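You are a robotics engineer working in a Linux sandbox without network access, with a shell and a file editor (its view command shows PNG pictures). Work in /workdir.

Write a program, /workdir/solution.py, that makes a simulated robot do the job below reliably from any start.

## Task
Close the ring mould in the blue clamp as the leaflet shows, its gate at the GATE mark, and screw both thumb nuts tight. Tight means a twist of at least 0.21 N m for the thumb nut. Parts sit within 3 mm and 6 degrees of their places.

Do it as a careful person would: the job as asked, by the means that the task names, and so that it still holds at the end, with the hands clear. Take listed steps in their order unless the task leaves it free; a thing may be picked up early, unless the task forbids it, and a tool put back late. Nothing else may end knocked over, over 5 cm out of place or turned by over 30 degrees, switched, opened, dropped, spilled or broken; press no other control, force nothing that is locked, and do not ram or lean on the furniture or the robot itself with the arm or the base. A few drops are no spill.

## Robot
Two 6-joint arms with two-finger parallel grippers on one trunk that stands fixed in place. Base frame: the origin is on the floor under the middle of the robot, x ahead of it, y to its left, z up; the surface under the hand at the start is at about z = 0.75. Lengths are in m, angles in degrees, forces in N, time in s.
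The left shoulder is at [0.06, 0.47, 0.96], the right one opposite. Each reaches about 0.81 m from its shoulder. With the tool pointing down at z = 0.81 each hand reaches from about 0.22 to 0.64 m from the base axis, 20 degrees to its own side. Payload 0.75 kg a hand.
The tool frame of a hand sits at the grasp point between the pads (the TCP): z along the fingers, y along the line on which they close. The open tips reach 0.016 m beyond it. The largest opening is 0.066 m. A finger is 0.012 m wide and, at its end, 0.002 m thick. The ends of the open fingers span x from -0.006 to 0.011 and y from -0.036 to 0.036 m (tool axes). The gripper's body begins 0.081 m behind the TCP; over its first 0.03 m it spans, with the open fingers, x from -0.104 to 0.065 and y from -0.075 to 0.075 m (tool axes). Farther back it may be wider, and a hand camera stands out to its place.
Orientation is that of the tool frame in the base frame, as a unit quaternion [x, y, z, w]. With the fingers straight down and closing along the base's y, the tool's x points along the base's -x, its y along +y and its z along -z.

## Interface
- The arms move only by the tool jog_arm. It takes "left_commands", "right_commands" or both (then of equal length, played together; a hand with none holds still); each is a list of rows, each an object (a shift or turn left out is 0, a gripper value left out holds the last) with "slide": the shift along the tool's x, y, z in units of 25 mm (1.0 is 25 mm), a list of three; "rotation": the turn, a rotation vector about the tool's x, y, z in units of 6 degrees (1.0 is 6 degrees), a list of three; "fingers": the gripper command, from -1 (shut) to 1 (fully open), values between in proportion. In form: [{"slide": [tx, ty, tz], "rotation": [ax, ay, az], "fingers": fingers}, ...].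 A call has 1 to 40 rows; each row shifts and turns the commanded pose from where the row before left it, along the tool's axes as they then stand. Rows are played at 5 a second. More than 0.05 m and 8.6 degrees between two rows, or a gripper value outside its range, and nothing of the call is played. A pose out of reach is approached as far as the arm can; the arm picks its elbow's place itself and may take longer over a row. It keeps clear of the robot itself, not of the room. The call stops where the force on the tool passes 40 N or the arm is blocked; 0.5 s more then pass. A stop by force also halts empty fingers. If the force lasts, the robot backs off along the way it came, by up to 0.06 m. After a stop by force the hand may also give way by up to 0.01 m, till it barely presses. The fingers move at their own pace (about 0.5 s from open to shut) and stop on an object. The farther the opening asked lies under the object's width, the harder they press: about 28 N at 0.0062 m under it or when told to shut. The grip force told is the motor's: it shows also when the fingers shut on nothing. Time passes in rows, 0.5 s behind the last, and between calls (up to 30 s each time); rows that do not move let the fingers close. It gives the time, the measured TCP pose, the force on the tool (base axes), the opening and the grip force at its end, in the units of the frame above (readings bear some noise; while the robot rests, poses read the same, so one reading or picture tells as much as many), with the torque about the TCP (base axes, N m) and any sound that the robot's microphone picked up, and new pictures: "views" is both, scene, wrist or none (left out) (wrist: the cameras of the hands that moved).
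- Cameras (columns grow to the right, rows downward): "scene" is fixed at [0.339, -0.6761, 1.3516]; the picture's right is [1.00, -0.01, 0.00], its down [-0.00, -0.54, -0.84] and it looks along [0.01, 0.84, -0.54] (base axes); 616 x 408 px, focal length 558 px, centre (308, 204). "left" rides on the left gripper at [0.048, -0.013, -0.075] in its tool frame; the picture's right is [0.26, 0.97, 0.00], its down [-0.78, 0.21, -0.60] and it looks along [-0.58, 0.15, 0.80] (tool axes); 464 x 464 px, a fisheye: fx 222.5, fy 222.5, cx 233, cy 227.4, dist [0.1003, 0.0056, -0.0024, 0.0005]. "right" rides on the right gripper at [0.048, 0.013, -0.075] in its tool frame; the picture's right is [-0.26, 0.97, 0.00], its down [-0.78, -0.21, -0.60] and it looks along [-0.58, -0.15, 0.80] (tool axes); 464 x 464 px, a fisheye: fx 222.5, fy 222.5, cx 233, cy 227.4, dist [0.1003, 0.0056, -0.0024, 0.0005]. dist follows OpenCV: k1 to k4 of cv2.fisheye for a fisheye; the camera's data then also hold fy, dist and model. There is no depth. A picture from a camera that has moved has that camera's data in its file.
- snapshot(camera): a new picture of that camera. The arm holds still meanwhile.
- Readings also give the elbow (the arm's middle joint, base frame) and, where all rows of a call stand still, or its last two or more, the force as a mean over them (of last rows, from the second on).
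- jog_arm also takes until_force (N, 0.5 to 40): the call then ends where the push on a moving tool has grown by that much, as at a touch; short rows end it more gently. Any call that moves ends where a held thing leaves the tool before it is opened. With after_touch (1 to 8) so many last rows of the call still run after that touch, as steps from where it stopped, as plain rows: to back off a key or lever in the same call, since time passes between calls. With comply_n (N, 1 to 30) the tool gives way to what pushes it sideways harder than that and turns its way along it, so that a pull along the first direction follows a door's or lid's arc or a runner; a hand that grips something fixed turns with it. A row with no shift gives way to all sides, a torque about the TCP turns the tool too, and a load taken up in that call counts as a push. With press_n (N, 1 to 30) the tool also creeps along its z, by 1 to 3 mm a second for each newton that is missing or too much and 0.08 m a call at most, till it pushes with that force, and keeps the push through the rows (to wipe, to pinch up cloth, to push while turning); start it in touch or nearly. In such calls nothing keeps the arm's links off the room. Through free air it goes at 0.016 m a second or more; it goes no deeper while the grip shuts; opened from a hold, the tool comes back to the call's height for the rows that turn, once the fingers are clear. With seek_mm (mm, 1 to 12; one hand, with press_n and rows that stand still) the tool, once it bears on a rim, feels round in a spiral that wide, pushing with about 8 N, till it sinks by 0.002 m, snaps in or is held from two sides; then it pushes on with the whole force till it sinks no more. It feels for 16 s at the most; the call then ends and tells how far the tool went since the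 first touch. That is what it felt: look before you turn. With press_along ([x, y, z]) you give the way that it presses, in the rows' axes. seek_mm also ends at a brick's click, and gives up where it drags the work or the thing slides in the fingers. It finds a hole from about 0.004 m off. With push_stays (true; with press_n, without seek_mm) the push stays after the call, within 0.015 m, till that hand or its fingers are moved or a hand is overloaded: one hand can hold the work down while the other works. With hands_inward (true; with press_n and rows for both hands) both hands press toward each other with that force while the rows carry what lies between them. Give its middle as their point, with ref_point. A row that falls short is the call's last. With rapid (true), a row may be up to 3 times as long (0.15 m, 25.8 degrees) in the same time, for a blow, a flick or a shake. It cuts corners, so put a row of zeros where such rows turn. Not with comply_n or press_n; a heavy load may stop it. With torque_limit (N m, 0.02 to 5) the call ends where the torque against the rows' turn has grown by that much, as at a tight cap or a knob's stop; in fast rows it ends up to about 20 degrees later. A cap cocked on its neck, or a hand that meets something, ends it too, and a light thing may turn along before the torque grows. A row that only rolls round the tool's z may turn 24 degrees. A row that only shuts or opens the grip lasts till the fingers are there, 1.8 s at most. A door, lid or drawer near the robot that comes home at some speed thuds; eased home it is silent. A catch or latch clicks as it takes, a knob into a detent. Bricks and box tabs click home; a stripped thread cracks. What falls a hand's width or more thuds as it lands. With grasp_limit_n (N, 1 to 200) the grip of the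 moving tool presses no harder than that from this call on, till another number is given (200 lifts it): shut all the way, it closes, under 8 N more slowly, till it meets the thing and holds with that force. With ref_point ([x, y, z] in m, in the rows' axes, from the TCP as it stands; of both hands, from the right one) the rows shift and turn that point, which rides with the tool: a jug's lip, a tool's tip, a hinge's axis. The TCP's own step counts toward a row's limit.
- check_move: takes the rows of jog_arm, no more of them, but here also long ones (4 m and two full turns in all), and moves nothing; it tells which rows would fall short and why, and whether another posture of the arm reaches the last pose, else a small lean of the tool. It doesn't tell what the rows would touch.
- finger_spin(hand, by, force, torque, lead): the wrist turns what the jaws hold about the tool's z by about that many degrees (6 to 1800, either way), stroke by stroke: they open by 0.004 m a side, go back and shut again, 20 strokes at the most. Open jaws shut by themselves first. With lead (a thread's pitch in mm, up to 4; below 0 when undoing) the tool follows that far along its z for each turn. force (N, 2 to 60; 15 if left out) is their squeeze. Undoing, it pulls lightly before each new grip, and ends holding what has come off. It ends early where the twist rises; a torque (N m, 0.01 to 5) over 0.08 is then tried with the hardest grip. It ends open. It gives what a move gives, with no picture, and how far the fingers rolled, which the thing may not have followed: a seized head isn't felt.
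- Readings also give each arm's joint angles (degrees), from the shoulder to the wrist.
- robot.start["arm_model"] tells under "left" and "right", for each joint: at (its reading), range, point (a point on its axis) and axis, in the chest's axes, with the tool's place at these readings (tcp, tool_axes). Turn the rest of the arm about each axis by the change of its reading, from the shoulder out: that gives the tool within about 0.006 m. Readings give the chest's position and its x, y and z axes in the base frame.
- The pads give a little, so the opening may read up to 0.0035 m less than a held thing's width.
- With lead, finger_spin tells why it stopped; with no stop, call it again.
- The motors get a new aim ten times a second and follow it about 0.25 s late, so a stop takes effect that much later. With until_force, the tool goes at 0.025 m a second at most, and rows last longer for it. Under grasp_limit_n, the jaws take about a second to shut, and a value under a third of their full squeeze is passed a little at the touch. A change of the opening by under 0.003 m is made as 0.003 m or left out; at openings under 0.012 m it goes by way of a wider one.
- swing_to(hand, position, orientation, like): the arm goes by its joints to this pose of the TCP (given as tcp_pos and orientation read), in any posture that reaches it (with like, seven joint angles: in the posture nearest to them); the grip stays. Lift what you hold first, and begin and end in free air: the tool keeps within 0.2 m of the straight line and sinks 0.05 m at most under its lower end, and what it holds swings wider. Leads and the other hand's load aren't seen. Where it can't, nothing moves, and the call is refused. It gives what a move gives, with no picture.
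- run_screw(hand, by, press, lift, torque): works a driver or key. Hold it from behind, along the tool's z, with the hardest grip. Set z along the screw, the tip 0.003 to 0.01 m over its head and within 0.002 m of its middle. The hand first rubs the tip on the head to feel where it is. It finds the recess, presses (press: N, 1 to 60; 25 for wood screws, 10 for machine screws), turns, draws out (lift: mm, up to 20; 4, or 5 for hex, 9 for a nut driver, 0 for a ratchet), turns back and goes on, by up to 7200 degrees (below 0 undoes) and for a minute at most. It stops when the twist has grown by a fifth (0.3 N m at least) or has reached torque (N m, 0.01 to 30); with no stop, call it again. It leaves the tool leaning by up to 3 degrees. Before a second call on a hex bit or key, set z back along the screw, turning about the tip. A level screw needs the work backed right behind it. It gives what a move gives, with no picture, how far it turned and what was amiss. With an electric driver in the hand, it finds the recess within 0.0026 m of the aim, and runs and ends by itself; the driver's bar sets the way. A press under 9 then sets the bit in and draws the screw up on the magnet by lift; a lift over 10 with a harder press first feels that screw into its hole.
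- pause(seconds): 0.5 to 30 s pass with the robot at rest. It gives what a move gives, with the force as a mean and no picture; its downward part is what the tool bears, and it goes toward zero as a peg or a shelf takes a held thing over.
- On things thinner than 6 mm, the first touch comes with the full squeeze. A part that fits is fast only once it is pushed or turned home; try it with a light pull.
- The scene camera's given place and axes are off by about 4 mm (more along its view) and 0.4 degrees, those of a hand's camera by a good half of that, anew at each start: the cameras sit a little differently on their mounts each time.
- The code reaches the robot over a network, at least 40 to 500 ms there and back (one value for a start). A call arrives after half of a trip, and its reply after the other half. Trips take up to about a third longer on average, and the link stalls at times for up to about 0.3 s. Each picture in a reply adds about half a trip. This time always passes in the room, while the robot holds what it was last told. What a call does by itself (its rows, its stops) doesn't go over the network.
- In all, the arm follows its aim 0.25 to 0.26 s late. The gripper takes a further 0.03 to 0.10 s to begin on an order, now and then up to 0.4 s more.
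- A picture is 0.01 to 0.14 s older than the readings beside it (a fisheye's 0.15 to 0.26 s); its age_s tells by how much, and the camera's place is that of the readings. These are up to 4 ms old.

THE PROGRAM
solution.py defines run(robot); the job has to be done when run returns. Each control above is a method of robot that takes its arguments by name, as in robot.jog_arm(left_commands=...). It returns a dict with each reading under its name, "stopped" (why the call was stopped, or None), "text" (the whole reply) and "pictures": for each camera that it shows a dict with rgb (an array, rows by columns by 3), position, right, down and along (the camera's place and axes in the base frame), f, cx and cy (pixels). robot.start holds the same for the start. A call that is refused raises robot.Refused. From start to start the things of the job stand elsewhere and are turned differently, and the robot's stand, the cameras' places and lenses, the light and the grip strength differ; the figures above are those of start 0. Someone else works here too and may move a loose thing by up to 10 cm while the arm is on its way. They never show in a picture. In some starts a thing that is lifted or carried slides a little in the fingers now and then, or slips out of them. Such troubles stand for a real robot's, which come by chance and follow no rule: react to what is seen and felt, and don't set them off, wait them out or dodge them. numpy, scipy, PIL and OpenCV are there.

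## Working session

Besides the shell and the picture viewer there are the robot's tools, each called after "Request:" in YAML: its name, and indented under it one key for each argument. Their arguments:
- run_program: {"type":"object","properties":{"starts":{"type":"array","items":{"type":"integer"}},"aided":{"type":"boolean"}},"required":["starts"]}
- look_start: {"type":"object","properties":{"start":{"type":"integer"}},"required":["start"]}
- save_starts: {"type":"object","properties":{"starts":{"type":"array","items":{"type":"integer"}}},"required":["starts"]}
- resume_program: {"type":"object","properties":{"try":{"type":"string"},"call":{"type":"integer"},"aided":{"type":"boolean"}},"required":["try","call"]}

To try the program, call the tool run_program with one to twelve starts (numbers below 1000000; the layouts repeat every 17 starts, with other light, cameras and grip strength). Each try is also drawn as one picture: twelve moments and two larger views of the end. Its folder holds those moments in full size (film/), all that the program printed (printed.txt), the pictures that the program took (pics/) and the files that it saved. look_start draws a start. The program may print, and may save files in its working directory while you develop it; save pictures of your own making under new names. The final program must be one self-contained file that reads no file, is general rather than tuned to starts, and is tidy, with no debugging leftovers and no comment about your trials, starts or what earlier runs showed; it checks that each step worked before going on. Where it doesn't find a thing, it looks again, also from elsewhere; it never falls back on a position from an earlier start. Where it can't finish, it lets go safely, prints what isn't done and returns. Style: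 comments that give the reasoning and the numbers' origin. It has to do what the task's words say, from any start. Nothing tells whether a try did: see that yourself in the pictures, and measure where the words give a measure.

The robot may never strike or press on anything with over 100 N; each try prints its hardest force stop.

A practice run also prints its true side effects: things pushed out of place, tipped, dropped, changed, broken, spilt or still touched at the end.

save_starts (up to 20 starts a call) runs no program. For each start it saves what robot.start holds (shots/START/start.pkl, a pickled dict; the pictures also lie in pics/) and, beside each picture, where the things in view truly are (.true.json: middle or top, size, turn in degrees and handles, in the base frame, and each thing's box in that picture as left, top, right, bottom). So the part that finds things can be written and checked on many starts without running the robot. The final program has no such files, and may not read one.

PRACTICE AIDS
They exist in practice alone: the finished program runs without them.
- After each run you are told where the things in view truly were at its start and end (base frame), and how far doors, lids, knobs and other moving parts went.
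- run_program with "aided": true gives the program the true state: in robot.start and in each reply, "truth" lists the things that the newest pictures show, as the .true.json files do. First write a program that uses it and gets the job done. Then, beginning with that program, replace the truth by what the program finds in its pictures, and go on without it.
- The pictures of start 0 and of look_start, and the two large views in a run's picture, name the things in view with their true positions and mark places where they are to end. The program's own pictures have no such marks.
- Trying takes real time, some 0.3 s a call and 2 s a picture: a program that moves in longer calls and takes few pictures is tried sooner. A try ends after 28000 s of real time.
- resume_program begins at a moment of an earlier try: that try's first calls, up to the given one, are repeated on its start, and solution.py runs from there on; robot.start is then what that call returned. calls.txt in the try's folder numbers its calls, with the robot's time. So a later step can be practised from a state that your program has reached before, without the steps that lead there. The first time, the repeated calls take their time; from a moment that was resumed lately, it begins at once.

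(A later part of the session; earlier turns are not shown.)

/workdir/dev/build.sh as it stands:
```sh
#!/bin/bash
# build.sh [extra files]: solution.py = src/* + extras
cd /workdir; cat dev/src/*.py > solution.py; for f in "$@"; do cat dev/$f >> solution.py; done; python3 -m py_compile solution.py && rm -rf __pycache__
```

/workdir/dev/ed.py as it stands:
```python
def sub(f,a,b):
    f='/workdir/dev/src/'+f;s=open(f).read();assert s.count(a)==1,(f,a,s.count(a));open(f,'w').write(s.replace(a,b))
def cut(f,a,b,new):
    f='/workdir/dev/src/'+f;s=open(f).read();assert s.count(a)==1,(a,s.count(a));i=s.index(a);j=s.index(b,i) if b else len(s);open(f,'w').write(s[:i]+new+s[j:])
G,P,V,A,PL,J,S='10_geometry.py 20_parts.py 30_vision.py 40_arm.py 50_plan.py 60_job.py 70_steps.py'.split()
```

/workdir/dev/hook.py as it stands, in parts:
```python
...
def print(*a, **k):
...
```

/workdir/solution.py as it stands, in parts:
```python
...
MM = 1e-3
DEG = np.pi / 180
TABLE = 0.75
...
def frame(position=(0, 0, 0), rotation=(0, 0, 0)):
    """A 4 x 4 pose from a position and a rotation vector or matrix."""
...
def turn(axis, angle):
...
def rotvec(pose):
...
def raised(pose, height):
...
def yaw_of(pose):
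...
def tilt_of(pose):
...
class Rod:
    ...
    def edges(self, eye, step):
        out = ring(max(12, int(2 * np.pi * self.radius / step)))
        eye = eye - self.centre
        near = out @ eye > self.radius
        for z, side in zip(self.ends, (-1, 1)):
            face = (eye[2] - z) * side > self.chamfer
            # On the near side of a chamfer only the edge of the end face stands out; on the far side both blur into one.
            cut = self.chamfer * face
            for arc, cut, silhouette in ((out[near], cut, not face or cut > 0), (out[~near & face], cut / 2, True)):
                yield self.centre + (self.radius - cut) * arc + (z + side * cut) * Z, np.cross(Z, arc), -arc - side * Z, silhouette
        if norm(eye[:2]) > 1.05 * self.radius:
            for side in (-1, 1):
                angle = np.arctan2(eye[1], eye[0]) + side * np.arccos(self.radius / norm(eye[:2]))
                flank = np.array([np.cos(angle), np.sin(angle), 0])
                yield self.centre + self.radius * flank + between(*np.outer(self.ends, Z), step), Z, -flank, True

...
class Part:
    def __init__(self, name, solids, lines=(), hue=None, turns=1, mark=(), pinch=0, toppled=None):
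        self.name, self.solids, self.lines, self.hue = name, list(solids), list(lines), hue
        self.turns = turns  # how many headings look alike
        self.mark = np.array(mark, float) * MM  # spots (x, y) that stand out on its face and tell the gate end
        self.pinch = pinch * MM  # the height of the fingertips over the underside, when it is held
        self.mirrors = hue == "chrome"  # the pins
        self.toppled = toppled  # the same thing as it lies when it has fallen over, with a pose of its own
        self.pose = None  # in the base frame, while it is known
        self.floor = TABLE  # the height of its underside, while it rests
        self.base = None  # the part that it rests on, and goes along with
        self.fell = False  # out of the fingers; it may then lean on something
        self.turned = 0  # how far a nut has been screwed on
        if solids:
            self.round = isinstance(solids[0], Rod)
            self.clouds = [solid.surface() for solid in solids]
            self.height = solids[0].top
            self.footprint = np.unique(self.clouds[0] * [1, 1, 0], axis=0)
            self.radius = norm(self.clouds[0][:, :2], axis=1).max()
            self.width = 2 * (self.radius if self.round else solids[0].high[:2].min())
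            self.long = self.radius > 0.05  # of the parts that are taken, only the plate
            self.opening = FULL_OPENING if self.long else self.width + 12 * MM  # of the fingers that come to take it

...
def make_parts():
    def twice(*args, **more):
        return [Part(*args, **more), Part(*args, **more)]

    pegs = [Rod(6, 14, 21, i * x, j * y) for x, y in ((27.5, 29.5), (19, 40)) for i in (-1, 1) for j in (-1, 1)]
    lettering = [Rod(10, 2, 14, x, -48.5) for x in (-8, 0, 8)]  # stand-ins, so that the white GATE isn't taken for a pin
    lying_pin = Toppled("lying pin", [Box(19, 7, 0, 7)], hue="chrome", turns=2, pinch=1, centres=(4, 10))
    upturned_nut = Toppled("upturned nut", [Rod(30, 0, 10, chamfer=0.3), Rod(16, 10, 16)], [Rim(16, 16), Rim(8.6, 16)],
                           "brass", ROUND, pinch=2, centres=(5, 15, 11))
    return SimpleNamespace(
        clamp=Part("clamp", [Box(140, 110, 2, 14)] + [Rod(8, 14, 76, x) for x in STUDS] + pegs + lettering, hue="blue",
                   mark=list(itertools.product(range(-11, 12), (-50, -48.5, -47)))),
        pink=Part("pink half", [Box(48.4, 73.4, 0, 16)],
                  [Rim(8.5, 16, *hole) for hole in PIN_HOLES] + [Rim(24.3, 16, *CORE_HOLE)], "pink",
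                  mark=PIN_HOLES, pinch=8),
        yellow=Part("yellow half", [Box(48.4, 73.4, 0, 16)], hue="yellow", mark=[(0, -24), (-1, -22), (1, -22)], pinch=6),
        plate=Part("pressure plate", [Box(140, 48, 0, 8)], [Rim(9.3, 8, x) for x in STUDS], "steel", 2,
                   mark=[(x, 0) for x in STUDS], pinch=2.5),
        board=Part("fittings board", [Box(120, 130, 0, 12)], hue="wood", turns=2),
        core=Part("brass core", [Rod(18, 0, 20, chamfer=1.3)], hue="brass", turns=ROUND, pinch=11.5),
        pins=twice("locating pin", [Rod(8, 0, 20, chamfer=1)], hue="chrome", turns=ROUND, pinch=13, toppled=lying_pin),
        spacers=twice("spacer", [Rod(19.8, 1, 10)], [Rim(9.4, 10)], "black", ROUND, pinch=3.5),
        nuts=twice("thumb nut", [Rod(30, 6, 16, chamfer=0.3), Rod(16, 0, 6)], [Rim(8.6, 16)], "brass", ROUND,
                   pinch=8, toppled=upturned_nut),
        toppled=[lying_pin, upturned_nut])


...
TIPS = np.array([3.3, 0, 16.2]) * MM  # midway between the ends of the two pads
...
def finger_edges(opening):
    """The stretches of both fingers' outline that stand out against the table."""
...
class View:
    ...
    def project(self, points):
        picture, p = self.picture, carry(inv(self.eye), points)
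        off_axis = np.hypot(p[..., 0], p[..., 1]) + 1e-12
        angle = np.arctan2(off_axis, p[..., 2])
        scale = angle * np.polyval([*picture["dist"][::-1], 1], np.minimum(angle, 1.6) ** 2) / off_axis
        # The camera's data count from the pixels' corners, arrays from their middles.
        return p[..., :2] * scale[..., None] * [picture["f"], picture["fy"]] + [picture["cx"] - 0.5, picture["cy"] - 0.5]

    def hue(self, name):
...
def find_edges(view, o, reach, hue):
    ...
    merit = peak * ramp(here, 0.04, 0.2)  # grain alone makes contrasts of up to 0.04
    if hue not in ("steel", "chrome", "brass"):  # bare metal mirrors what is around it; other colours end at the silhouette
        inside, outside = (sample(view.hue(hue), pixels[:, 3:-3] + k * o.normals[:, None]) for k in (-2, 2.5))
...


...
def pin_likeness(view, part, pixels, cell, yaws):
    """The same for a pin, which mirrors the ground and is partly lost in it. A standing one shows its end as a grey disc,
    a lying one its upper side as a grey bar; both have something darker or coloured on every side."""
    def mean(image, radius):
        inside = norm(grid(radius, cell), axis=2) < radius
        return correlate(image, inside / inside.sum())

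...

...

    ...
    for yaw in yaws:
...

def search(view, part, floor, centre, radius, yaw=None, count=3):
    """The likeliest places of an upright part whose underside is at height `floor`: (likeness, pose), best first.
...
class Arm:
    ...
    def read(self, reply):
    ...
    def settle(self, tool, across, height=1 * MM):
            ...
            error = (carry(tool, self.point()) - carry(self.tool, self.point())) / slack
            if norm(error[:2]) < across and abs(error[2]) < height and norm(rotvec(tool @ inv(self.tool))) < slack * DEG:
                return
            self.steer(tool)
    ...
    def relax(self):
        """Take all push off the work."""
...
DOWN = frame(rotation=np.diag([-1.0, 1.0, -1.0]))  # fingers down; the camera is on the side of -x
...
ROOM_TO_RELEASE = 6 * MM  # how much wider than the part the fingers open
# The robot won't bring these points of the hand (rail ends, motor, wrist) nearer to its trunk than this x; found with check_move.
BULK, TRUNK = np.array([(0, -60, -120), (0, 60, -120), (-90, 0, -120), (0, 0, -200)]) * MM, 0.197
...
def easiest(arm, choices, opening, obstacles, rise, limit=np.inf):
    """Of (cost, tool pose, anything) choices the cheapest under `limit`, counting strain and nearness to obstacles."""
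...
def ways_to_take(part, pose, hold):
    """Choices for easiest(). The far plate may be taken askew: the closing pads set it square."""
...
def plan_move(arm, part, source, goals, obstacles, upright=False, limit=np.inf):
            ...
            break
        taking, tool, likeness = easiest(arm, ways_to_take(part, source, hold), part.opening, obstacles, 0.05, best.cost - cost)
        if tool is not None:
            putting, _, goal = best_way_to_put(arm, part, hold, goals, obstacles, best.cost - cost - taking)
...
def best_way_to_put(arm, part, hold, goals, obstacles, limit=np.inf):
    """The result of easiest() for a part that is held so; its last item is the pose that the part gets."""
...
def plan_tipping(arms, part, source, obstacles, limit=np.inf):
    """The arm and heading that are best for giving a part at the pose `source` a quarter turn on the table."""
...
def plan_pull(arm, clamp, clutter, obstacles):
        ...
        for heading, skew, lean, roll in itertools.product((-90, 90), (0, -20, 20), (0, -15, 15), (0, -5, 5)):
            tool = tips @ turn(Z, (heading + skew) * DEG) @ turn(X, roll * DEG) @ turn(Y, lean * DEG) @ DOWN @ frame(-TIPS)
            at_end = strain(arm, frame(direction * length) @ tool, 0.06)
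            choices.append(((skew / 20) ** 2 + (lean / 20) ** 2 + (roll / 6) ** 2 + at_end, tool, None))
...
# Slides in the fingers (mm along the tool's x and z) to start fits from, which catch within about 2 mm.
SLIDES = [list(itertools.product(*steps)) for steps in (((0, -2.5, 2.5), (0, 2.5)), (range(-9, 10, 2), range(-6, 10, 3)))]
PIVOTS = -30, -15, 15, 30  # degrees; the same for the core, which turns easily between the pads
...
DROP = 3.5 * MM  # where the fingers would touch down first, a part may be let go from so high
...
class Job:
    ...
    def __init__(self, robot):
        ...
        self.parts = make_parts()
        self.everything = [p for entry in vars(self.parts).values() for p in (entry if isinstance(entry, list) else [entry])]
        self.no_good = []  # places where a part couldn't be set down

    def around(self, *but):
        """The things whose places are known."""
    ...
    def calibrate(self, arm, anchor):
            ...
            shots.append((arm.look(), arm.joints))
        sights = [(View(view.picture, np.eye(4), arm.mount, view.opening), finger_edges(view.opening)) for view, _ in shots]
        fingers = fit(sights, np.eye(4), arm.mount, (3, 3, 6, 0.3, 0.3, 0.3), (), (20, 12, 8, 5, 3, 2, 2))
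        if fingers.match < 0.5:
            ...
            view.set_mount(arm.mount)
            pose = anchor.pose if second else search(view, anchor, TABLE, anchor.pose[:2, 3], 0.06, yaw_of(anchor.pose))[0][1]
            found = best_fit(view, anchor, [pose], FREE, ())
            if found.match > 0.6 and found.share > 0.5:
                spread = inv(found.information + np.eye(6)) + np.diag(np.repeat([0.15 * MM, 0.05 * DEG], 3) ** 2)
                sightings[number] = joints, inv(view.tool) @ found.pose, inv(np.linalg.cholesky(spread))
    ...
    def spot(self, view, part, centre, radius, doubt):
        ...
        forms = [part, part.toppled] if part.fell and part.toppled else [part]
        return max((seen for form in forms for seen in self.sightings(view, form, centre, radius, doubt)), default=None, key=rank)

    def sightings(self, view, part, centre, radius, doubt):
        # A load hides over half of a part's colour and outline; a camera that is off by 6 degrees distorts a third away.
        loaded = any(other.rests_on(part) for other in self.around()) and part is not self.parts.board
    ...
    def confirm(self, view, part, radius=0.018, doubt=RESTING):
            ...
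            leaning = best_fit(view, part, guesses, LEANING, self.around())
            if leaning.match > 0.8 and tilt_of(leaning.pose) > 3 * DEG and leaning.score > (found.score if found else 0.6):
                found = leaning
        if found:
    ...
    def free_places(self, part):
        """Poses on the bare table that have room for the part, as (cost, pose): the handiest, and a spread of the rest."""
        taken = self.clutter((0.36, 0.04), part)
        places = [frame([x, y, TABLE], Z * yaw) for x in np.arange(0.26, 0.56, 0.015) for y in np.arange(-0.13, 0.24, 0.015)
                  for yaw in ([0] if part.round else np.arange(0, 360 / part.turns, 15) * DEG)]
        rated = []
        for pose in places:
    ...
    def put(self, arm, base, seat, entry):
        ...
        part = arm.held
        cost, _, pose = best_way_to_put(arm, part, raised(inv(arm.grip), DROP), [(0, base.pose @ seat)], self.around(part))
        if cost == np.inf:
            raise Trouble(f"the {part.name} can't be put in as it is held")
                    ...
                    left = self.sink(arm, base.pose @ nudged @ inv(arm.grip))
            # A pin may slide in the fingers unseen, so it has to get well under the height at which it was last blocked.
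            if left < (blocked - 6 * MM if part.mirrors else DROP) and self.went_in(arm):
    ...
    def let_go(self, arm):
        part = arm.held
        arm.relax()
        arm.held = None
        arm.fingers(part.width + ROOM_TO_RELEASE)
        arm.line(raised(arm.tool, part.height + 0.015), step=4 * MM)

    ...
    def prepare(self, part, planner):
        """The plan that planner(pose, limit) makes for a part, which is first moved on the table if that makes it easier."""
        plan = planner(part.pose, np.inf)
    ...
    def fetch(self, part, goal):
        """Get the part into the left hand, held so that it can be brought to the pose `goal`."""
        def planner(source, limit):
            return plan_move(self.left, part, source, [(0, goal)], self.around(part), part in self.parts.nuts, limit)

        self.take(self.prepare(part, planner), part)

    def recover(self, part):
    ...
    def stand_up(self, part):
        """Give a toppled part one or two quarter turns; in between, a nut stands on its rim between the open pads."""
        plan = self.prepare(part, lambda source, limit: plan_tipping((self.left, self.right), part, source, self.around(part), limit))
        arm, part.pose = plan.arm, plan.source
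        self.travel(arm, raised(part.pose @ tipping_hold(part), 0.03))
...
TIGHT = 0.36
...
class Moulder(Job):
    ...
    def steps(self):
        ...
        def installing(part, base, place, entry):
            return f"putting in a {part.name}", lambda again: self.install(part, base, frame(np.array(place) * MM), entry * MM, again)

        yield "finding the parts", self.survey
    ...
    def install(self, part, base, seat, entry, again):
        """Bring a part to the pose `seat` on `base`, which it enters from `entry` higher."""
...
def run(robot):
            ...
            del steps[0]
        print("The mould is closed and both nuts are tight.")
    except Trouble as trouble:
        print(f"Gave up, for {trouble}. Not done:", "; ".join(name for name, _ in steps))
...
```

```bash
cd /workdir/dev; python3 - <<'E'
from ed import *
sub(G,"# On the near side of a chamfer only the edge of the end face stands out; on the far side both blur into one.",
      "# On a chamfer's near side only the edge of the end face stands out; on its far side both blur into one.")
sub(G,"""                yield self.centre + (self.radius - cut) * arc + (z + side * cut) * Z, np.cross(Z, arc), -arc - side * Z, silhouette
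""","""                points = self.centre + (self.radius - cut) * arc + (z + side * cut) * Z
                yield points, np.cross(Z, arc), -arc - side * Z, silhouette
""")
sub(P,"# stand-ins, so that the white GATE isn't taken for a pin","# stand-ins, lest the white GATE be taken for a pin")
sub(P,"""hue="yellow", mark=[(0, -24), (-1, -22), (1, -22)], pinch=6),""","""hue="yellow",
                    mark=[(0, -24), (-1, -22), (1, -22)], pinch=6),""")
sub(V,"""        return p[..., :2] * scale[..., None] * [picture["f"], picture["fy"]] + [picture["cx"] - 0.5, picture["cy"] - 0.5]
""","""        centre = picture["cx"] - 0.5, picture["cy"] - 0.5
        return p[..., :2] * scale[..., None] * [picture["f"], picture["fy"]] + centre
""")
sub(V,"# bare metal mirrors what is around it; other colours end at the silhouette","# bare metal mirrors its surroundings; paint ends at the silhouette")
sub(V,'''    """The same for a pin, which mirrors the ground and is partly lost in it. A standing one shows its end as a grey disc,
    a lying one its upper side as a grey bar; both have something darker or coloured on every side."""''',
'''    """The same for a pin, which mirrors the ground and is partly lost in it.

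    A standing one shows its end as a grey disc, a lying one its upper side as a grey bar, which gets dim
    where it mirrors the hand. Both have something darker or coloured on every side.
    """''')
sub(A,"""            if norm(error[:2]) < across and abs(error[2]) < height and norm(rotvec(tool @ inv(self.tool))) < slack * DEG:
""","""            angle = norm(rotvec(tool @ inv(self.tool))) / slack
            if norm(error[:2]) < across and abs(error[2]) < height and angle < 1 * DEG:
""")
sub(PL,"# The robot won't bring these points of the hand (rail ends, motor, wrist) nearer to its trunk than this x; found with check_move.",
       "# As check_move tells, the robot won't bring these points of the hand (rail ends, motor, wrist) under this x.")
sub(PL,"""        taking, tool, likeness = easiest(arm, ways_to_take(part, source, hold), part.opening, obstacles, 0.05, best.cost - cost)
""","""        ways = ways_to_take(part, source, hold)
        taking, tool, likeness = easiest(arm, ways, part.opening, obstacles, 0.05, best.cost - cost)
""")
sub(PL,"""            tool = tips @ turn(Z, (heading + skew) * DEG) @ turn(X, roll * DEG) @ turn(Y, lean * DEG) @ DOWN @ frame(-TIPS)
""","""            attitude = turn(Z, (heading + skew) * DEG) @ turn(X, roll * DEG) @ turn(Y, lean * DEG) @ DOWN
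            tool = tips @ attitude @ frame(-TIPS)
""")
sub(J,"SLIDES = [list(itertools.product(*steps)) for steps in (((0, -2.5, 2.5), (0, 2.5)), (range(-9, 10, 2), range(-6, 10, 3)))]",
      "SLIDES = (list(itertools.product((0, -2.5, 2.5), (0, 2.5))),\n          list(itertools.product(range(-9, 10, 2), range(-6, 10, 3))))")
sub(J,"""        self.everything = [p for entry in vars(self.parts).values() for p in (entry if isinstance(entry, list) else [entry])]
""","""        self.everything = [part for entry in vars(self.parts).values()
                           for part in (entry if isinstance(entry, list) else [entry])]
""")
sub(J,"""finger_edges(view.opening)) for view, _ in shots]""","""finger_edges(view.opening))
                  for view, _ in shots]""")
sub(J,"""            pose = anchor.pose if second else search(view, anchor, TABLE, anchor.pose[:2, 3], 0.06, yaw_of(anchor.pose))[0][1]
""","""            pose = anchor.pose
            if not second:
                pose = search(view, anchor, TABLE, pose[:2, 3], 0.06, yaw_of(pose))[0][1]
""")
sub(J,"""        return max((seen for form in forms for seen in self.sightings(view, form, centre, radius, doubt)), default=None, key=rank)
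""","""        sightings = [seen for form in forms for seen in self.sightings(view, form, centre, radius, doubt)]
        return max(sightings, default=None, key=rank)
""")
sub(J,"# A load hides over half of a part's colour and outline; a camera that is off by 6 degrees distorts a third away.",
      "# A load takes over half of a part's likeness away, a camera that is off by 6 degrees a third.")
sub(J,"""            if leaning.match > 0.8 and tilt_of(leaning.pose) > 3 * DEG and leaning.score > (found.score if found else 0.6):
""","""            better = leaning.score > (found.score if found else 0.6)
            if better and leaning.match > 0.8 and tilt_of(leaning.pose) > 3 * DEG:
""")
sub(J,'''"""Poses on the bare table that have room for the part, as (cost, pose): the handiest, and a spread of the rest."""''',
      '''"""Poses on the bare table with room for the part, as (cost, pose): the handiest, and a spread of the rest."""''')
sub(J,"""        places = [frame([x, y, TABLE], Z * yaw) for x in np.arange(0.26, 0.56, 0.015) for y in np.arange(-0.13, 0.24, 0.015)
""","""        places = [frame([x, y, TABLE], Z * yaw)
                  for x in np.arange(0.26, 0.56, 0.015) for y in np.arange(-0.13, 0.24, 0.015)
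""")
sub(J,"""        cost, _, pose = best_way_to_put(arm, part, raised(inv(arm.grip), DROP), [(0, base.pose @ seat)], self.around(part))
""","""        hold = raised(inv(arm.grip), DROP)
        cost, _, pose = best_way_to_put(arm, part, hold, [(0, base.pose @ seat)], self.around(part))
""")
sub(J,"# A pin may slide in the fingers unseen, so it has to get well under the height at which it was last blocked.",
      "# A pin may slide in the fingers unseen, so it has to get well under the height where it was last blocked.")
sub(J,'''"""The plan that planner(pose, limit) makes for a part, which is first moved on the table if that makes it easier."""''',
      '''"""The plan that planner(pose, limit) makes for a part, which is first moved on the table if that helps."""''')
sub(J,"""        plan = self.prepare(part, lambda source, limit: plan_tipping((self.left, self.right), part, source, self.around(part), limit))
""","""        def planner(source, limit):
            return plan_tipping((self.left, self.right), part, source, self.around(part), limit)

        plan = self.prepare(part, planner)
""")
sub(S,"""            return f"putting in a {part.name}", lambda again: self.install(part, base, frame(np.array(place) * MM), entry * MM, again)
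""","""            seat = frame(np.array(place) * MM)
            return f"putting in a {part.name}", lambda again: self.install(part, base, seat, entry * MM, again)
""")
sub(P,"""        self.turned = 0  # how far a nut has been screwed on
""","""        self.turned = self.twist = 0  # how far a nut has been screwed on, and the twist that it last withstood
""")
sub(S,"""        arm.relax()
        return min(felt[-2:]) >= TIGHT
""","""        arm.relax()
        nut.twist = min(felt[-2:])
        return nut.twist >= TIGHT
""")
sub(S,"""        print("The mould is closed and both nuts are tight.")
""","""        print("The mould is closed. Its nuts read {:.2f} and {:.2f} N m.".format(*(nut.twist for nut in job.parts.nuts)))
""")
E
./build.sh; cd ..; awk 'length>120{print FILENAME":"FNR": "length": "$0}' dev/src/*.py | cut -c9-; python3 - <<'E'
import ast,builtins
src=open('/workdir/solution.py').read();t=ast.parse(src)
defs=set();uses=set();attrs=set()
for n in ast.walk(t):
    if isinstance(n,(ast.FunctionDef,ast.ClassDef)):defs.add(n.name)
    if isinstance(n,ast.Name):(defs if isinstance(n.ctx,ast.Store) else uses).add(n.id)
    if isinstance(n,ast.arg):defs.add(n.arg)
    if isinstance(n,ast.Attribute):attrs.add(n.attr)
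    if isinstance(n,ast.alias):defs.add(n.asname or n.name)
    if isinstance(n,ast.ExceptHandler) and n.name:defs.add(n.name)
print('undefined',uses-defs-set(dir(builtins)));print('unused',defs-uses-attrs)
E
```

```text
70_steps.py:214: 121:         print("The mould is closed. Its nuts read {:.2f} and {:.2f} N m.".format(*(nut.twist for nut in job.parts.nuts)))
undefined set()
unused {'run', '_'}
```

```bash
cd /workdir/dev; python3 - <<'E'
from ed import *
sub(S,"""        print("The mould is closed. Its nuts read {:.2f} and {:.2f} N m.".format(*(nut.twist for nut in job.parts.nuts)))
""","""        twists = " and ".join(f"{nut.twist:.2f}" for nut in job.parts.nuts)
        print(f"The mould is closed; the twist at its nuts read {twists} N m.")
""")
E
./build.sh; cp -r src src_v1; cp ../solution.py solution_v1.py; md5sum ../solution.py
```

```text
51a880bee276fbeab4400ab793aeaca2  ../solution.py
```

Request:
run_program:
  starts: [93,94,95,96,97,98,99,100,102,103,104,106]

```text
start 93: the program ran to its end; ended at 1799 s after 953 calls; force stops 0; side effects: none; picture: runs/051_start93/film.png
truly, at the start (base frame, m): mould clamp middle [0.412, 0.041, 0.788], turned -90.0 degrees; pink mould half middle [0.31, 0.223, 0.758], turned -72.0 degrees; brass core middle [0.355, -0.2, 0.772], turned -58.0 degrees; yellow mould half middle [0.474, 0.208, 0.758], turned 23.0 degrees; pressure plate middle [0.529, -0.152, 0.766], turned -112.0 degrees; locating pin middle [0.31, -0.134, 0.766], turned -58.0 degrees; spacer middle [0.351, -0.12, 0.767], turned -58.0 degrees; locating pin middle [0.331, -0.168, 0.766], turned -58.0 degrees; spacer middle [0.383, -0.171, 0.767], turned -58.0 degrees; thumb nut middle [0.389, -0.097, 0.77],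 turned -58.0 degrees; thumb nut middle [0.421, -0.148, 0.77], turned -58.0 degrees; fittings board middle [0.369, -0.144, 0.756], turned -58.0 degrees; plate rest middle [0.529, -0.152, 0.756], turned -112.0 degrees; mould leaflet middle [0.746, 0.106, 0.883], turned -85.0 degrees; ring case middle [0.355, 0.435, 0.769], turned -94.0 degrees
truly, at the end (base frame, m): mould clamp middle [0.386, 0.07, 0.788], turned -109.0 degrees; pink mould half middle [0.386, 0.069, 0.772], turned -109.0 degrees; yellow mould half middle [0.386, 0.069, 0.788], turned -109.0 degrees; pressure plate middle [0.387, 0.07, 0.8], turned -109.0 degrees; spacer middle [0.368, 0.018, 0.809], turned 4.0 degrees; thumb nut middle [0.404, 0.122, 0.822], turned -63.0 degrees; thumb nut middle [0.368, 0.018, 0.822], turned -42.0 degrees; ring case middle [0.44, 0.435, 0.769], turned -89.0 degrees; pad middle [0.44, 0.475, 0.753], turned -90.0 degrees; fittings board middle [0.369, -0.144, 0.756], turned -58.0 degrees; ring case middle [0.525, 0.435, 0.769], turned -86.0 degrees; plate rest middle [0.529, -0.152, 0.756], turned -112.0 degrees; counterweight middle [0.525, -0.581, 0.767], turned -90.0 degrees; counterweight middle [0.525, -0.649, 0.767], turned -90.0 degrees; weight board middle [0.555, -0.615, 0.765], turned -90.0 degrees; stop rod middle [0.655, -0.58, 0.81], turned -90.0 degrees
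Trouble: the brass core isn't where it was seen
The mould is closed; the twist at its nuts read 0.43 and 0.36 N m.

start 94: the program ran to its end; ended at 1783 s after 1079 calls; force stops 0; side effects: none; picture: runs/051_start94/film.png
truly, at the start (base frame, m): mould clamp middle [0.52, 0.051, 0.788], turned -171.0 degrees; pink mould half middle [0.32, 0.031, 0.758], turned 166.0 degrees; brass core middle [0.415, -0.202, 0.772], turned -64.0 degrees; yellow mould half middle [0.362, 0.187, 0.758], turned -82.0 degrees; pressure plate middle [0.581, -0.175, 0.766], turned -81.0 degrees; locating pin middle [0.378, -0.131, 0.766], turned -64.0 degrees; spacer middle [0.42, -0.122, 0.767], turned -64.0 degrees; locating pin middle [0.395, -0.167, 0.766], turned -64.0 degrees; spacer middle [0.446, -0.176, 0.767], turned -64.0 degrees; thumb nut middle [0.46, -0.103, 0.77], turned -64.0 degrees; thumb nut middle [0.486, -0.157, 0.77], turned -64.0 degrees; fittings board middle [0.435, -0.148, 0.756], turned -64.0 degrees; plate rest middle [0.581, -0.175, 0.756], turned -81.0 degrees; ring case middle [0.405, 0.435, 0.769], turned -94.0 degrees
truly, at the end (base frame, m): mould clamp middle [0.434, 0.109, 0.788], turned -179.0 degrees; pink mould half middle [0.434, 0.109, 0.772], turned -179.0 degrees; yellow mould half middle [0.434, 0.109, 0.788], turned -179.0 degrees; pressure plate middle [0.434, 0.109, 0.8], turned 1.0 degrees; spacer middle [0.489, 0.111, 0.809], turned -84.0 degrees; thumb nut middle [0.379, 0.108, 0.822], turned -70.0 degrees; thumb nut middle [0.489, 0.11, 0.822], turned -127.0 degrees; ring case middle [0.405, 0.435, 0.769], turned -94.0 degrees; ring case middle [0.405, 0.515, 0.769], turned -87.0 degrees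; ring case middle [0.49, 0.435, 0.769], turned -89.0 degrees; pad middle [0.49, 0.475, 0.753], turned -90.0 degrees; fittings board middle [0.434, -0.146, 0.756], turned -65.0 degrees; ring case middle [0.49, 0.515, 0.769], turned -85.0 degrees; ring case middle [0.575, 0.435, 0.769], turned -86.0 degrees; ring case middle [0.575, 0.515, 0.769], turned -93.0 degrees; plate rest middle [0.581, -0.175, 0.756], turned -81.0 degrees
Trouble: the locating pin isn't where it was seen
Trouble: the locating pin isn't where it was seen
Trouble: the thumb nut has left the fingers
The mould is closed; the twist at its nuts read 0.40 and 0.48 N m.

start 95: the program ran to its end; ended at 2122 s after 983 calls; force stops 0; side effects: mould nut1 on the floor; picture: runs/051_start95/film.png
truly, at the start (base frame, m): mould clamp middle [0.458, 0.099, 0.788], turned -108.0 degrees; pink mould half middle [0.456, 0.261, 0.758], turned -128.0 degrees; brass core middle [0.441, -0.161, 0.772], turned -102.0 degrees; yellow mould half middle [0.624, 0.118, 0.758], turned -98.0 degrees; pressure plate middle [0.627, -0.076, 0.766], turned -78.0 degrees; locating pin middle [0.454, -0.082, 0.766], turned -102.0 degrees; spacer middle [0.493, -0.1, 0.767], turned -102.0 degrees; locating pin middle [0.446, -0.121, 0.766], turned -102.0 degrees; spacer middle [0.481, -0.159, 0.767], turned -102.0 degrees; thumb nut middle [0.538, -0.109, 0.77], turned -102.0 degrees; thumb nut middle [0.526, -0.168, 0.77], turned -102.0 degrees; fittings board middle [0.49, -0.13, 0.756], turned -102.0 degrees
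truly, at the end (base frame, m): mould clamp middle [0.457, 0.101, 0.788], turned -106.0 degrees; pink mould half middle [0.457, 0.101, 0.772], turned -106.0 degrees; yellow mould half middle [0.457, 0.101, 0.788], turned -106.0 degrees; pressure plate middle [0.457, 0.101, 0.8], turned 73.0 degrees; spacer middle [0.472, 0.154, 0.809], turned 121.0 degrees; spacer middle [0.441, 0.049, 0.809], turned -119.0 degrees; thumb nut middle [0.472, 0.154, 0.829], turned 175.0 degrees; ring case middle [0.455, 0.485, 0.769], turned -94.0 degrees; ring case middle [0.455, 0.565, 0.769], turned -87.0 degrees; ring case middle [0.54, 0.485, 0.769], turned -89.0 degrees; fittings board middle [0.49, -0.129, 0.756], turned -102.0 degrees; pad middle [0.54, 0.525, 0.753], turned -90.0 degrees; ring case middle [0.54, 0.565, 0.769], turned -85.0 degrees; ring case middle [0.625, 0.485, 0.769], turned -86.0 degrees; counterweight middle [0.625, -0.531, 0.767], turned -90.0 degrees; ring case middle [0.625, 0.565, 0.769], turned -93.0 degrees
Trouble: the yellow half isn't where it was seen
Trouble: the thumb nut has left the fingers
Trouble: not found: thumb nut
Trouble: not found: thumb nut
Trouble: not found: thumb nut
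Trouble: not found: thumb nut
Trouble: not found: thumb nut
Trouble: not found: thumb nut
Trouble: not found: thumb nut
Gave up, for a step failed 8 times. Not done: putting in a thumb nut; screwing the nuts down; tightening the nuts; seeing that both nuts are down on their spacers

start 96: the program ran to its end; ended at 1207 s after 787 calls; force stops 0; side effects: none; picture: runs/051_start96/film.png
truly, at the start (base frame, m): mould clamp middle [0.535, 0.164, 0.788], turned 125.0 degrees; pink mould half middle [0.345, 0.163, 0.758], turned -28.0 degrees; brass core middle [0.34, -0.068, 0.772], turned -89.0 degrees; yellow mould half middle [0.401, 0.363, 0.758], turned 39.0 degrees; pressure plate middle [0.573, -0.049, 0.766], turned -57.0 degrees; locating pin middle [0.335, 0.011, 0.766], turned -89.0 degrees; spacer middle [0.378, 0.002, 0.767], turned -89.0 degrees; locating pin middle [0.336, -0.029, 0.766], turned -89.0 degrees; spacer middle [0.379, -0.058, 0.767], turned -89.0 degrees; thumb nut middle [0.423, 0.003, 0.77], turned -89.0 degrees; thumb nut middle [0.424, -0.057, 0.77], turned -89.0 degrees; fittings board middle [0.381, -0.028, 0.756], turned -89.0 degrees; plate rest middle [0.573, -0.049, 0.756], turned -57.0 degrees; mould leaflet middle [0.788, 0.226, 0.883], turned -101.0 degrees; ring case middle [0.405, 0.535, 0.769], turned -94.0 degrees; ring case middle [0.49, 0.535, 0.769], turned -89.0 degrees
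truly, at the end (base frame, m): mould clamp middle [0.49, 0.203, 0.788], turned 110.0 degrees; pink mould half middle [0.49, 0.203, 0.772], turned 110.0 degrees; yellow mould half middle [0.491, 0.203, 0.788], turned 110.0 degrees; pressure plate middle [0.491, 0.203, 0.8], turned -69.0 degrees; spacer middle [0.509, 0.152, 0.809], turned -65.0 degrees; spacer middle [0.472, 0.255, 0.809], turned 104.0 degrees; thumb nut middle [0.509, 0.151, 0.822], turned 102.0 degrees; thumb nut middle [0.471, 0.255, 0.822], turned -66.0 degrees; ring case middle [0.405, 0.535, 0.769], turned -94.0 degrees; ring case middle [0.49, 0.535, 0.769], turned -89.0 degrees; ring case middle [0.405, 0.615, 0.769], turned -87.0 degrees; pad middle [0.49, 0.575, 0.753], turned -90.0 degrees; counterweight middle [0.575, -0.481, 0.767], turned -90.0 degrees; ring case middle [0.49, 0.615, 0.769], turned -85.0 degrees; ring case middle [0.575, 0.535, 0.769], turned -86.0 degrees; counterweight middle [0.575, -0.549, 0.767], turned -90.0 degrees
The mould is closed; the twist at its nuts read 0.37 and 0.36 N m.

start 97: the program ran to its end; ended at 1659 s after 924 calls; force stops 0; side effects: none; picture: runs/051_start97/film.png
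truly, at the start (base frame, m): mould clamp middle [0.509, 0.056, 0.788], turned 42.0 degrees; pink mould half middle [0.523, 0.221, 0.758], turned -122.0 degrees; brass core middle [0.366, -0.183, 0.772], turned -93.0 degrees; yellow mould half middle [0.401, 0.251, 0.758], turned 87.0 degrees; pressure plate middle [0.544, -0.139, 0.766], turned -95.0 degrees; locating pin middle [0.368, -0.103, 0.766], turned -93.0 degrees; spacer middle [0.409, -0.116, 0.767], turned -93.0 degrees; locating pin middle [0.366, -0.143, 0.766], turned -93.0 degrees; spacer middle [0.406, -0.176, 0.767], turned -93.0 degrees; thumb nut middle [0.454, -0.118, 0.77], turned -93.0 degrees; thumb nut middle [0.451, -0.178, 0.77], turned -93.0 degrees; fittings board middle [0.41, -0.146, 0.756], turned -93.0 degrees; plate rest middle [0.544, -0.139, 0.756], turned -95.0 degrees; counterweight middle [0.525, -0.581, 0.767], turned -90.0 degrees
truly, at the end (base frame, m): mould clamp middle [0.42, 0.097, 0.788], turned 18.0 degrees; pink mould half middle [0.42, 0.097, 0.772], turned 19.0 degrees; yellow mould half middle [0.42, 0.097, 0.788], turned 19.0 degrees; pressure plate middle [0.42, 0.096, 0.8], turned 18.0 degrees; spacer middle [0.472, 0.114, 0.809], turned -60.0 degrees; spacer middle [0.368, 0.079, 0.809], turned -32.0 degrees; thumb nut middle [0.368, 0.079, 0.822], turned -101.0 degrees; thumb nut middle [0.473, 0.114, 0.822], turned -63.0 degrees; ring case middle [0.355, 0.435, 0.769], turned -94.0 degrees; ring case middle [0.44, 0.435, 0.769], turned -89.0 degrees; ring case middle [0.355, 0.515, 0.769], turned -87.0 degrees; pad middle [0.44, 0.475, 0.753], turned -90.0 degrees; ring case middle [0.44, 0.515, 0.769], turned -85.0 degrees; fittings board middle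 [0.411, -0.145, 0.756], turned -94.0 degrees; ring case middle [0.525, 0.435, 0.769], turned -86.0 degrees; counterweight middle [0.525, -0.581, 0.767], turned -90.0 degrees
The mould is closed; the twist at its nuts read 0.39 and 0.42 N m.

start 98: the program ran to its end; ended at 1273 s after 800 calls; force stops 0; side effects: none; picture: runs/051_start98/film.png
truly, at the start (base frame, m): mould clamp middle [0.523, 0.213, 0.788], turned -164.0 degrees; pink mould half middle [0.365, 0.198, 0.758], turned 116.0 degrees; brass core middle [0.347, -0.023, 0.772], turned -115.0 degrees; yellow mould half middle [0.556, 0.348, 0.758], turned 107.0 degrees; pressure plate middle [0.547, 0.054, 0.766], turned -91.0 degrees; locating pin middle [0.377, 0.052, 0.766], turned -115.0 degrees; spacer middle [0.411, 0.025, 0.767], turned -115.0 degrees; locating pin middle [0.361, 0.015, 0.766], turned -115.0 degrees; spacer middle [0.387, -0.03, 0.767], turned -115.0 degrees; thumb nut middle [0.452, 0.006, 0.77], turned -115.0 degrees; thumb nut middle [0.427, -0.048, 0.77], turned -115.0 degrees; fittings board middle [0.402, -0.004, 0.756], turned -115.0 degrees; plate rest middle [0.547, 0.054, 0.756], turned -91.0 degrees
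truly, at the end (base frame, m): mould clamp middle [0.51, 0.225, 0.788], turned -157.0 degrees; pink mould half middle [0.51, 0.225, 0.772], turned -157.0 degrees; yellow mould half middle [0.51, 0.224, 0.788], turned -157.0 degrees; pressure plate middle [0.51, 0.225, 0.8], turned 23.0 degrees; spacer middle [0.56, 0.247, 0.809], turned -93.0 degrees; thumb nut middle [0.56, 0.247, 0.822], turned -161.0 degrees; thumb nut middle [0.459, 0.203, 0.822], turned -84.0 degrees; counterweight middle [0.575, -0.481, 0.767], turned -90.0 degrees; pad middle [0.49, 0.575, 0.753], turned -90.0 degrees; counterweight middle [0.575, -0.549, 0.767], turned -90.0 degrees; ring case middle [0.575, 0.535, 0.769], turned -86.0 degrees; weight board middle [0.605, -0.515, 0.765], turned -90.0 degrees; fittings board middle [0.402, -0.003, 0.756], turned -115.0 degrees; counterweight middle [0.645, -0.549, 0.767], turned -90.0 degrees; stop rod middle [0.705, -0.48, 0.81], turned -90.0 degrees; plate rest middle [0.547, 0.054, 0.756], turned -91.0 degrees
The mould is closed; the twist at its nuts read 0.52 and 0.44 N m.

start 99: the program ran to its end; ended at 1277 s after 768 calls; force stops 0; side effects: none; picture: runs/051_start99/film.png
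truly, at the start (base frame, m): mould clamp middle [0.495, 0.152, 0.788], turned 156.0 degrees; pink mould half middle [0.314, 0.172, 0.758], turned 142.0 degrees; brass core middle [0.323, -0.073, 0.772], turned -79.0 degrees; yellow mould half middle [0.522, 0.304, 0.758], turned 156.0 degrees; pressure plate middle [0.526, -0.02, 0.766], turned -86.0 degrees; locating pin middle [0.306, 0.005, 0.766], turned -79.0 degrees; spacer middle [0.349, 0.003, 0.767], turned -79.0 degrees; locating pin middle [0.313, -0.035, 0.766], turned -79.0 degrees; spacer middle [0.36, -0.056, 0.767], turned -79.0 degrees; thumb nut middle [0.393, 0.011, 0.77], turned -79.0 degrees; thumb nut middle [0.404, -0.048, 0.77], turned -79.0 degrees; fittings board middle [0.357, -0.026, 0.756], turned -79.0 degrees; plate rest middle [0.526, -0.02, 0.756], turned -86.0 degrees
truly, at the end (base frame, m): mould clamp middle [0.467, 0.176, 0.788], turned 163.0 degrees; pink mould half middle [0.467, 0.176, 0.772], turned 163.0 degrees; yellow mould half middle [0.467, 0.176, 0.788], turned 163.0 degrees; pressure plate middle [0.468, 0.176, 0.8], turned -17.0 degrees; spacer middle [0.415, 0.193, 0.809], turned -97.0 degrees; spacer middle [0.52, 0.16, 0.809], turned -23.0 degrees; thumb nut middle [0.415, 0.193, 0.822], turned -75.0 degrees; thumb nut middle [0.52, 0.16, 0.822], turned -140.0 degrees; counterweight middle [0.525, -0.481, 0.767], turned -90.0 degrees; pad middle [0.44, 0.575, 0.753], turned -90.0 degrees; ring case middle [0.525, 0.535, 0.769], turned -86.0 degrees; counterweight middle [0.525, -0.549, 0.767], turned -90.0 degrees; weight board middle [0.555, -0.515, 0.765], turned -90.0 degrees; fittings board middle [0.357, -0.026, 0.756], turned -79.0 degrees; counterweight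 middle [0.595, -0.549, 0.767], turned -90.0 degrees; stop rod middle [0.655, -0.48, 0.81], turned -90.0 degrees
The mould is closed; the twist at its nuts read 0.43 and 0.47 N m.

start 100: the program ran to its end; ended at 2118 s after 741 calls; force stops 0; side effects: none; picture: runs/051_start100/film.png
truly, at the start (base frame, m): mould clamp middle [0.393, 0.138, 0.788], turned 92.0 degrees; pink mould half middle [0.278, 0.189, 0.758], turned 166.0 degrees; brass core middle [0.349, -0.12, 0.772], turned -58.0 degrees; yellow mould half middle [0.501, 0.284, 0.758], turned -108.0 degrees; pressure plate middle [0.53, 0.024, 0.766], turned -110.0 degrees; locating pin middle [0.305, -0.054, 0.766], turned -58.0 degrees; spacer middle [0.346, -0.04, 0.767], turned -58.0 degrees; locating pin middle [0.326, -0.088, 0.766], turned -58.0 degrees; spacer middle [0.377, -0.091, 0.767], turned -58.0 degrees; thumb nut middle [0.384, -0.016, 0.77], turned -58.0 degrees; thumb nut middle [0.416, -0.067, 0.77], turned -58.0 degrees; fittings board middle [0.364, -0.064, 0.756], turned -58.0 degrees; plate rest middle [0.53, 0.024, 0.756], turned -110.0 degrees; counterweight middle [0.525, -0.481, 0.767], turned -90.0 degrees; mould leaflet middle [0.709, 0.238, 0.883], turned -85.0 degrees
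truly, at the end (base frame, m): mould clamp middle [0.393, 0.138, 0.788], turned 92.0 degrees; pink mould half middle [0.386, 0.139, 0.776], turned 91.0 degrees; yellow mould half middle [0.389, 0.139, 0.792], turned 90.0 degrees; pressure plate middle [0.53, 0.024, 0.766], turned -110.0 degrees; spacer middle [0.345, -0.039, 0.767], turned -59.0 degrees; spacer middle [0.377, -0.09, 0.767], turned -59.0 degrees; thumb nut middle [0.384, -0.016, 0.77], turned -59.0 degrees; thumb nut middle [0.415, -0.067, 0.77], turned -59.0 degrees; counterweight middle [0.525, -0.481, 0.767], turned -90.0 degrees; fittings board middle [0.363, -0.063, 0.756], turned -59.0 degrees; counterweight middle [0.525, -0.549, 0.767], turned -90.0 degrees; weight board middle [0.555, -0.515, 0.765], turned -90.0 degrees; stop rod middle [0.655, -0.48, 0.81], turned -90.0 degrees; counterweight middle [0.595, -0.549, 0.767], turned -90.0 degrees; mould leaflet middle [0.709, 0.238, 0.883], turned -85.0 degrees; plate rest middle [0.53, 0.024, 0.756], turned -110.0 degrees
Trouble: the left arm can't go straight to where it is needed
Trouble: the brass core has left the fingers
Trouble: the brass core isn't where it was seen
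Trouble: the yellow half isn't seen in its place
Trouble: not found: yellow half
Trouble: not found: yellow half
Trouble: not found: yellow half
Trouble: not found: yellow half
Trouble: not found: yellow half
Trouble: not found: yellow half
Trouble: not found: yellow half
Gave up, for a step failed 8 times. Not done: putting in a yellow half; drawing the clamp nearer; putting in a pressure plate; putting in a spacer; putting in a spacer; putting in a thumb nut; putting in a thumb nut; screwing the nuts down; tightening the nuts; seeing that both nuts are down on their spacers

start 102: the program ran to its end; ended at 1646 s after 865 calls; force stops 0; side effects: none; picture: runs/051_start102/film.png
truly, at the start (base frame, m): mould clamp middle [0.437, 0.118, 0.788], turned -166.0 degrees; pink mould half middle [0.29, 0.145, 0.758], turned 114.0 degrees; brass core middle [0.318, -0.118, 0.772], turned -104.0 degrees; yellow mould half middle [0.457, 0.238, 0.758], turned 83.0 degrees; pressure plate middle [0.493, -0.088, 0.766], turned -87.0 degrees; locating pin middle [0.334, -0.039, 0.766], turned -104.0 degrees; spacer middle [0.372, -0.059, 0.767], turned -104.0 degrees; locating pin middle [0.324, -0.078, 0.766], turned -104.0 degrees; spacer middle [0.358, -0.117, 0.767], turned -104.0 degrees; thumb nut middle [0.416, -0.07, 0.77], turned -104.0 degrees; thumb nut middle [0.402, -0.128, 0.77], turned -104.0 degrees; fittings board middle [0.368, -0.089, 0.756], turned -104.0 degrees; plate rest middle [0.493, -0.088, 0.756], turned -87.0 degrees; counterweight middle [0.525, -0.531, 0.767], turned -90.0 degrees
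truly, at the end (base frame, m): mould clamp middle [0.432, 0.126, 0.788], turned -167.0 degrees; pink mould half middle [0.432, 0.125, 0.772], turned -167.0 degrees; yellow mould half middle [0.432, 0.125, 0.788], turned -167.0 degrees; pressure plate middle [0.432, 0.125, 0.8], turned 13.0 degrees; spacer middle [0.485, 0.138, 0.809], turned -154.0 degrees; thumb nut middle [0.379, 0.113, 0.822], turned -102.0 degrees; thumb nut middle [0.486, 0.138, 0.822], turned -88.0 degrees; ring case middle [0.355, 0.485, 0.769], turned -94.0 degrees; ring case middle [0.44, 0.485, 0.769], turned -89.0 degrees; ring case middle [0.355, 0.565, 0.769], turned -87.0 degrees; pad middle [0.44, 0.525, 0.753], turned -90.0 degrees; ring case middle [0.44, 0.565, 0.769], turned -85.0 degrees; ring case middle [0.525, 0.485, 0.769], turned -86.0 degrees; fittings board middle [0.368, -0.089, 0.756], turned -104.0 degrees; counterweight middle [0.525, -0.531, 0.767], turned -90.0 degrees; ring case middle [0.525, 0.565, 0.769], turned -93.0 degrees
Trouble: the pressure plate has left the fingers
The mould is closed; the twist at its nuts read 0.54 and 0.40 N m.

start 103: the program ran to its end; ended at 1506 s after 850 calls; force stops 0; side effects: none; picture: runs/051_start103/film.png
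truly, at the start (base frame, m): mould clamp middle [0.422, 0.048, 0.788], turned 29.0 degrees; pink mould half middle [0.376, 0.201, 0.758], turned -106.0 degrees; brass core middle [0.298, -0.174, 0.772], turned -100.0 degrees; yellow mould half middle [0.29, 0.099, 0.758], turned -177.0 degrees; pressure plate middle [0.533, -0.133, 0.766], turned -96.0 degrees; locating pin middle [0.309, -0.094, 0.766], turned -100.0 degrees; spacer middle [0.348, -0.112, 0.767], turned -100.0 degrees; locating pin middle [0.302, -0.134, 0.766], turned -100.0 degrees; spacer middle [0.338, -0.171, 0.767], turned -100.0 degrees; thumb nut middle [0.393, -0.12, 0.77], turned -100.0 degrees; thumb nut middle [0.382, -0.179, 0.77], turned -100.0 degrees; fittings board middle [0.346, -0.142, 0.756], turned -100.0 degrees; plate rest middle [0.533, -0.133, 0.756], turned -96.0 degrees; counterweight middle [0.525, -0.581, 0.767], turned -90.0 degrees; mould leaflet middle [0.761, -0.008, 0.883], turned -76.0 degrees; weight board middle [0.555, -0.615, 0.765], turned -90.0 degrees
truly, at the end (base frame, m): mould clamp middle [0.41, 0.06, 0.788], turned 38.0 degrees; pink mould half middle [0.41, 0.06, 0.772], turned 38.0 degrees; yellow mould half middle [0.411, 0.059, 0.788], turned 38.0 degrees; pressure plate middle [0.409, 0.06, 0.8], turned 38.0 degrees; spacer middle [0.367, 0.027, 0.809], turned -91.0 degrees; spacer middle [0.453, 0.093, 0.809], turned -63.0 degrees; thumb nut middle [0.453, 0.094, 0.822], turned -109.0 degrees; thumb nut middle [0.366, 0.027, 0.822], turned -97.0 degrees; ring case middle [0.355, 0.435, 0.769], turned -94.0 degrees; ring case middle [0.44, 0.435, 0.769], turned -89.0 degrees; ring case middle [0.355, 0.515, 0.769], turned -87.0 degrees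; pad middle [0.44, 0.475, 0.753], turned -90.0 degrees; ring case middle [0.44, 0.515, 0.769], turned -85.0 degrees; fittings board middle [0.346, -0.142, 0.756], turned -100.0 degrees; ring case middle [0.525, 0.435, 0.769], turned -86.0 degrees; ring case middle [0.525, 0.515, 0.769], turned -93.0 degrees
The mould is closed; the twist at its nuts read 0.52 and 0.46 N m.

start 104: the program ran to its end; ended at 1306 s after 800 calls; force stops 0; side effects: none; picture: runs/051_start104/film.png
truly, at the start (base frame, m): mould clamp middle [0.481, 0.195, 0.788], turned -145.0 degrees; pink mould half middle [0.478, 0.355, 0.758], turned 161.0 degrees; brass core middle [0.361, -0.084, 0.772], turned -96.0 degrees; yellow mould half middle [0.325, 0.068, 0.758], turned -100.0 degrees; pressure plate middle [0.538, -0.012, 0.766], turned -78.0 degrees; locating pin middle [0.366, -0.004, 0.766], turned -96.0 degrees; spacer middle [0.407, -0.019, 0.767], turned -96.0 degrees; locating pin middle [0.362, -0.044, 0.766], turned -96.0 degrees; spacer middle [0.401, -0.078, 0.767], turned -96.0 degrees; thumb nut middle [0.452, -0.023, 0.77], turned -96.0 degrees; thumb nut middle [0.445, -0.083, 0.77], turned -96.0 degrees; fittings board middle [0.407, -0.049, 0.756], turned -96.0 degrees; plate rest middle [0.538, -0.012, 0.756], turned -78.0 degrees
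truly, at the end (base frame, m): mould clamp middle [0.475, 0.2, 0.788], turned -146.0 degrees; pink mould half middle [0.475, 0.2, 0.772], turned -146.0 degrees; yellow mould half middle [0.476, 0.2, 0.788], turned -146.0 degrees; pressure plate middle [0.475, 0.2, 0.8], turned 33.0 degrees; thumb nut middle [0.521, 0.231, 0.822], turned -84.0 degrees; thumb nut middle [0.429, 0.17, 0.822], turned -77.0 degrees; counterweight middle [0.525, -0.481, 0.767], turned -90.0 degrees; pad middle [0.44, 0.575, 0.753], turned -90.0 degrees; ring case middle [0.525, 0.535, 0.769], turned -86.0 degrees; counterweight middle [0.525, -0.549, 0.767], turned -90.0 degrees; weight board middle [0.555, -0.515, 0.765], turned -90.0 degrees; fittings board middle [0.407, -0.049, 0.756], turned -96.0 degrees; stop rod middle [0.655, -0.48, 0.81], turned -90.0 degrees; counterweight middle [0.595, -0.549, 0.767], turned -90.0 degrees
Trouble: the pressure plate has left the fingers
The mould is closed; the twist at its nuts read 0.50 and 0.41 N m.

start 106: the program ran to its end; ended at 1803 s after 733 calls; force stops 0; side effects: none; picture: runs/051_start106/film.png
truly, at the start (base frame, m): mould clamp middle [0.463, 0.06, 0.788], turned -119.0 degrees; pink mould half middle [0.425, 0.218, 0.758], turned 178.0 degrees; brass core middle [0.243, -0.154, 0.772], turned -102.0 degrees; yellow mould half middle [0.307, 0.103, 0.758], turned -83.0 degrees; pressure plate middle [0.502, -0.137, 0.766], turned -67.0 degrees; locating pin middle [0.257, -0.076, 0.766], turned -102.0 degrees; spacer middle [0.296, -0.094, 0.767], turned -102.0 degrees; locating pin middle [0.248, -0.115, 0.766], turned -102.0 degrees; spacer middle [0.283, -0.153, 0.767], turned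 -102.0 degrees; thumb nut middle [0.34, -0.103, 0.77], turned -102.0 degrees; thumb nut middle [0.327, -0.162, 0.77], turned -102.0 degrees; fittings board middle [0.292, -0.124, 0.756], turned -102.0 degrees; plate rest middle [0.502, -0.137, 0.756], turned -67.0 degrees; mould leaflet middle [0.701, 0.141, 0.883], turned -91.0 degrees; counterweight middle [0.475, -0.581, 0.767], turned -90.0 degrees; stop rod middle [0.605, -0.58, 0.81], turned -90.0 degrees
truly, at the end (base frame, m): mould clamp middle [0.448, 0.078, 0.788], turned -135.0 degrees; pink mould half middle [0.449, 0.078, 0.772], turned -135.0 degrees; yellow mould half middle [0.449, 0.077, 0.788], turned -136.0 degrees; pressure plate middle [0.445, 0.073, 0.83], turned -134.0 degrees; spacer middle [0.295, -0.094, 0.767], turned -102.0 degrees; spacer middle [0.283, -0.152, 0.767], turned -102.0 degrees; thumb nut middle [0.339, -0.103, 0.77], turned -102.0 degrees; thumb nut middle [0.327, -0.162, 0.77], turned -102.0 degrees; ring case middle [0.305, 0.435, 0.769], turned -94.0 degrees; ring case middle [0.39, 0.435, 0.769], turned -89.0 degrees; ring case middle [0.305, 0.515, 0.769], turned -87.0 degrees; pad middle [0.39, 0.475, 0.753], turned -90.0 degrees; ring case middle [0.39, 0.515, 0.769], turned -85.0 degrees; ring case middle [0.475, 0.435, 0.769], turned -86.0 degrees; fittings board middle [0.292, -0.123, 0.756], turned -102.0 degrees; ring case middle [0.475, 0.515, 0.769], turned -93.0 degrees
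Trouble: the pressure plate has left the fingers
Trouble: the pressure plate has left the fingers
Trouble: not found: pressure plate
Trouble: not found: clamp
Trouble: not found: clamp
Trouble: not found: clamp
Trouble: not found: clamp
Trouble: not found: clamp
Gave up, for a step failed 8 times. Not done: putting in a pressure plate; putting in a spacer; putting in a spacer; putting in a thumb nut; putting in a thumb nut; screwing the nuts down; tightening the nuts; seeing that both nuts are down on their spacers
```

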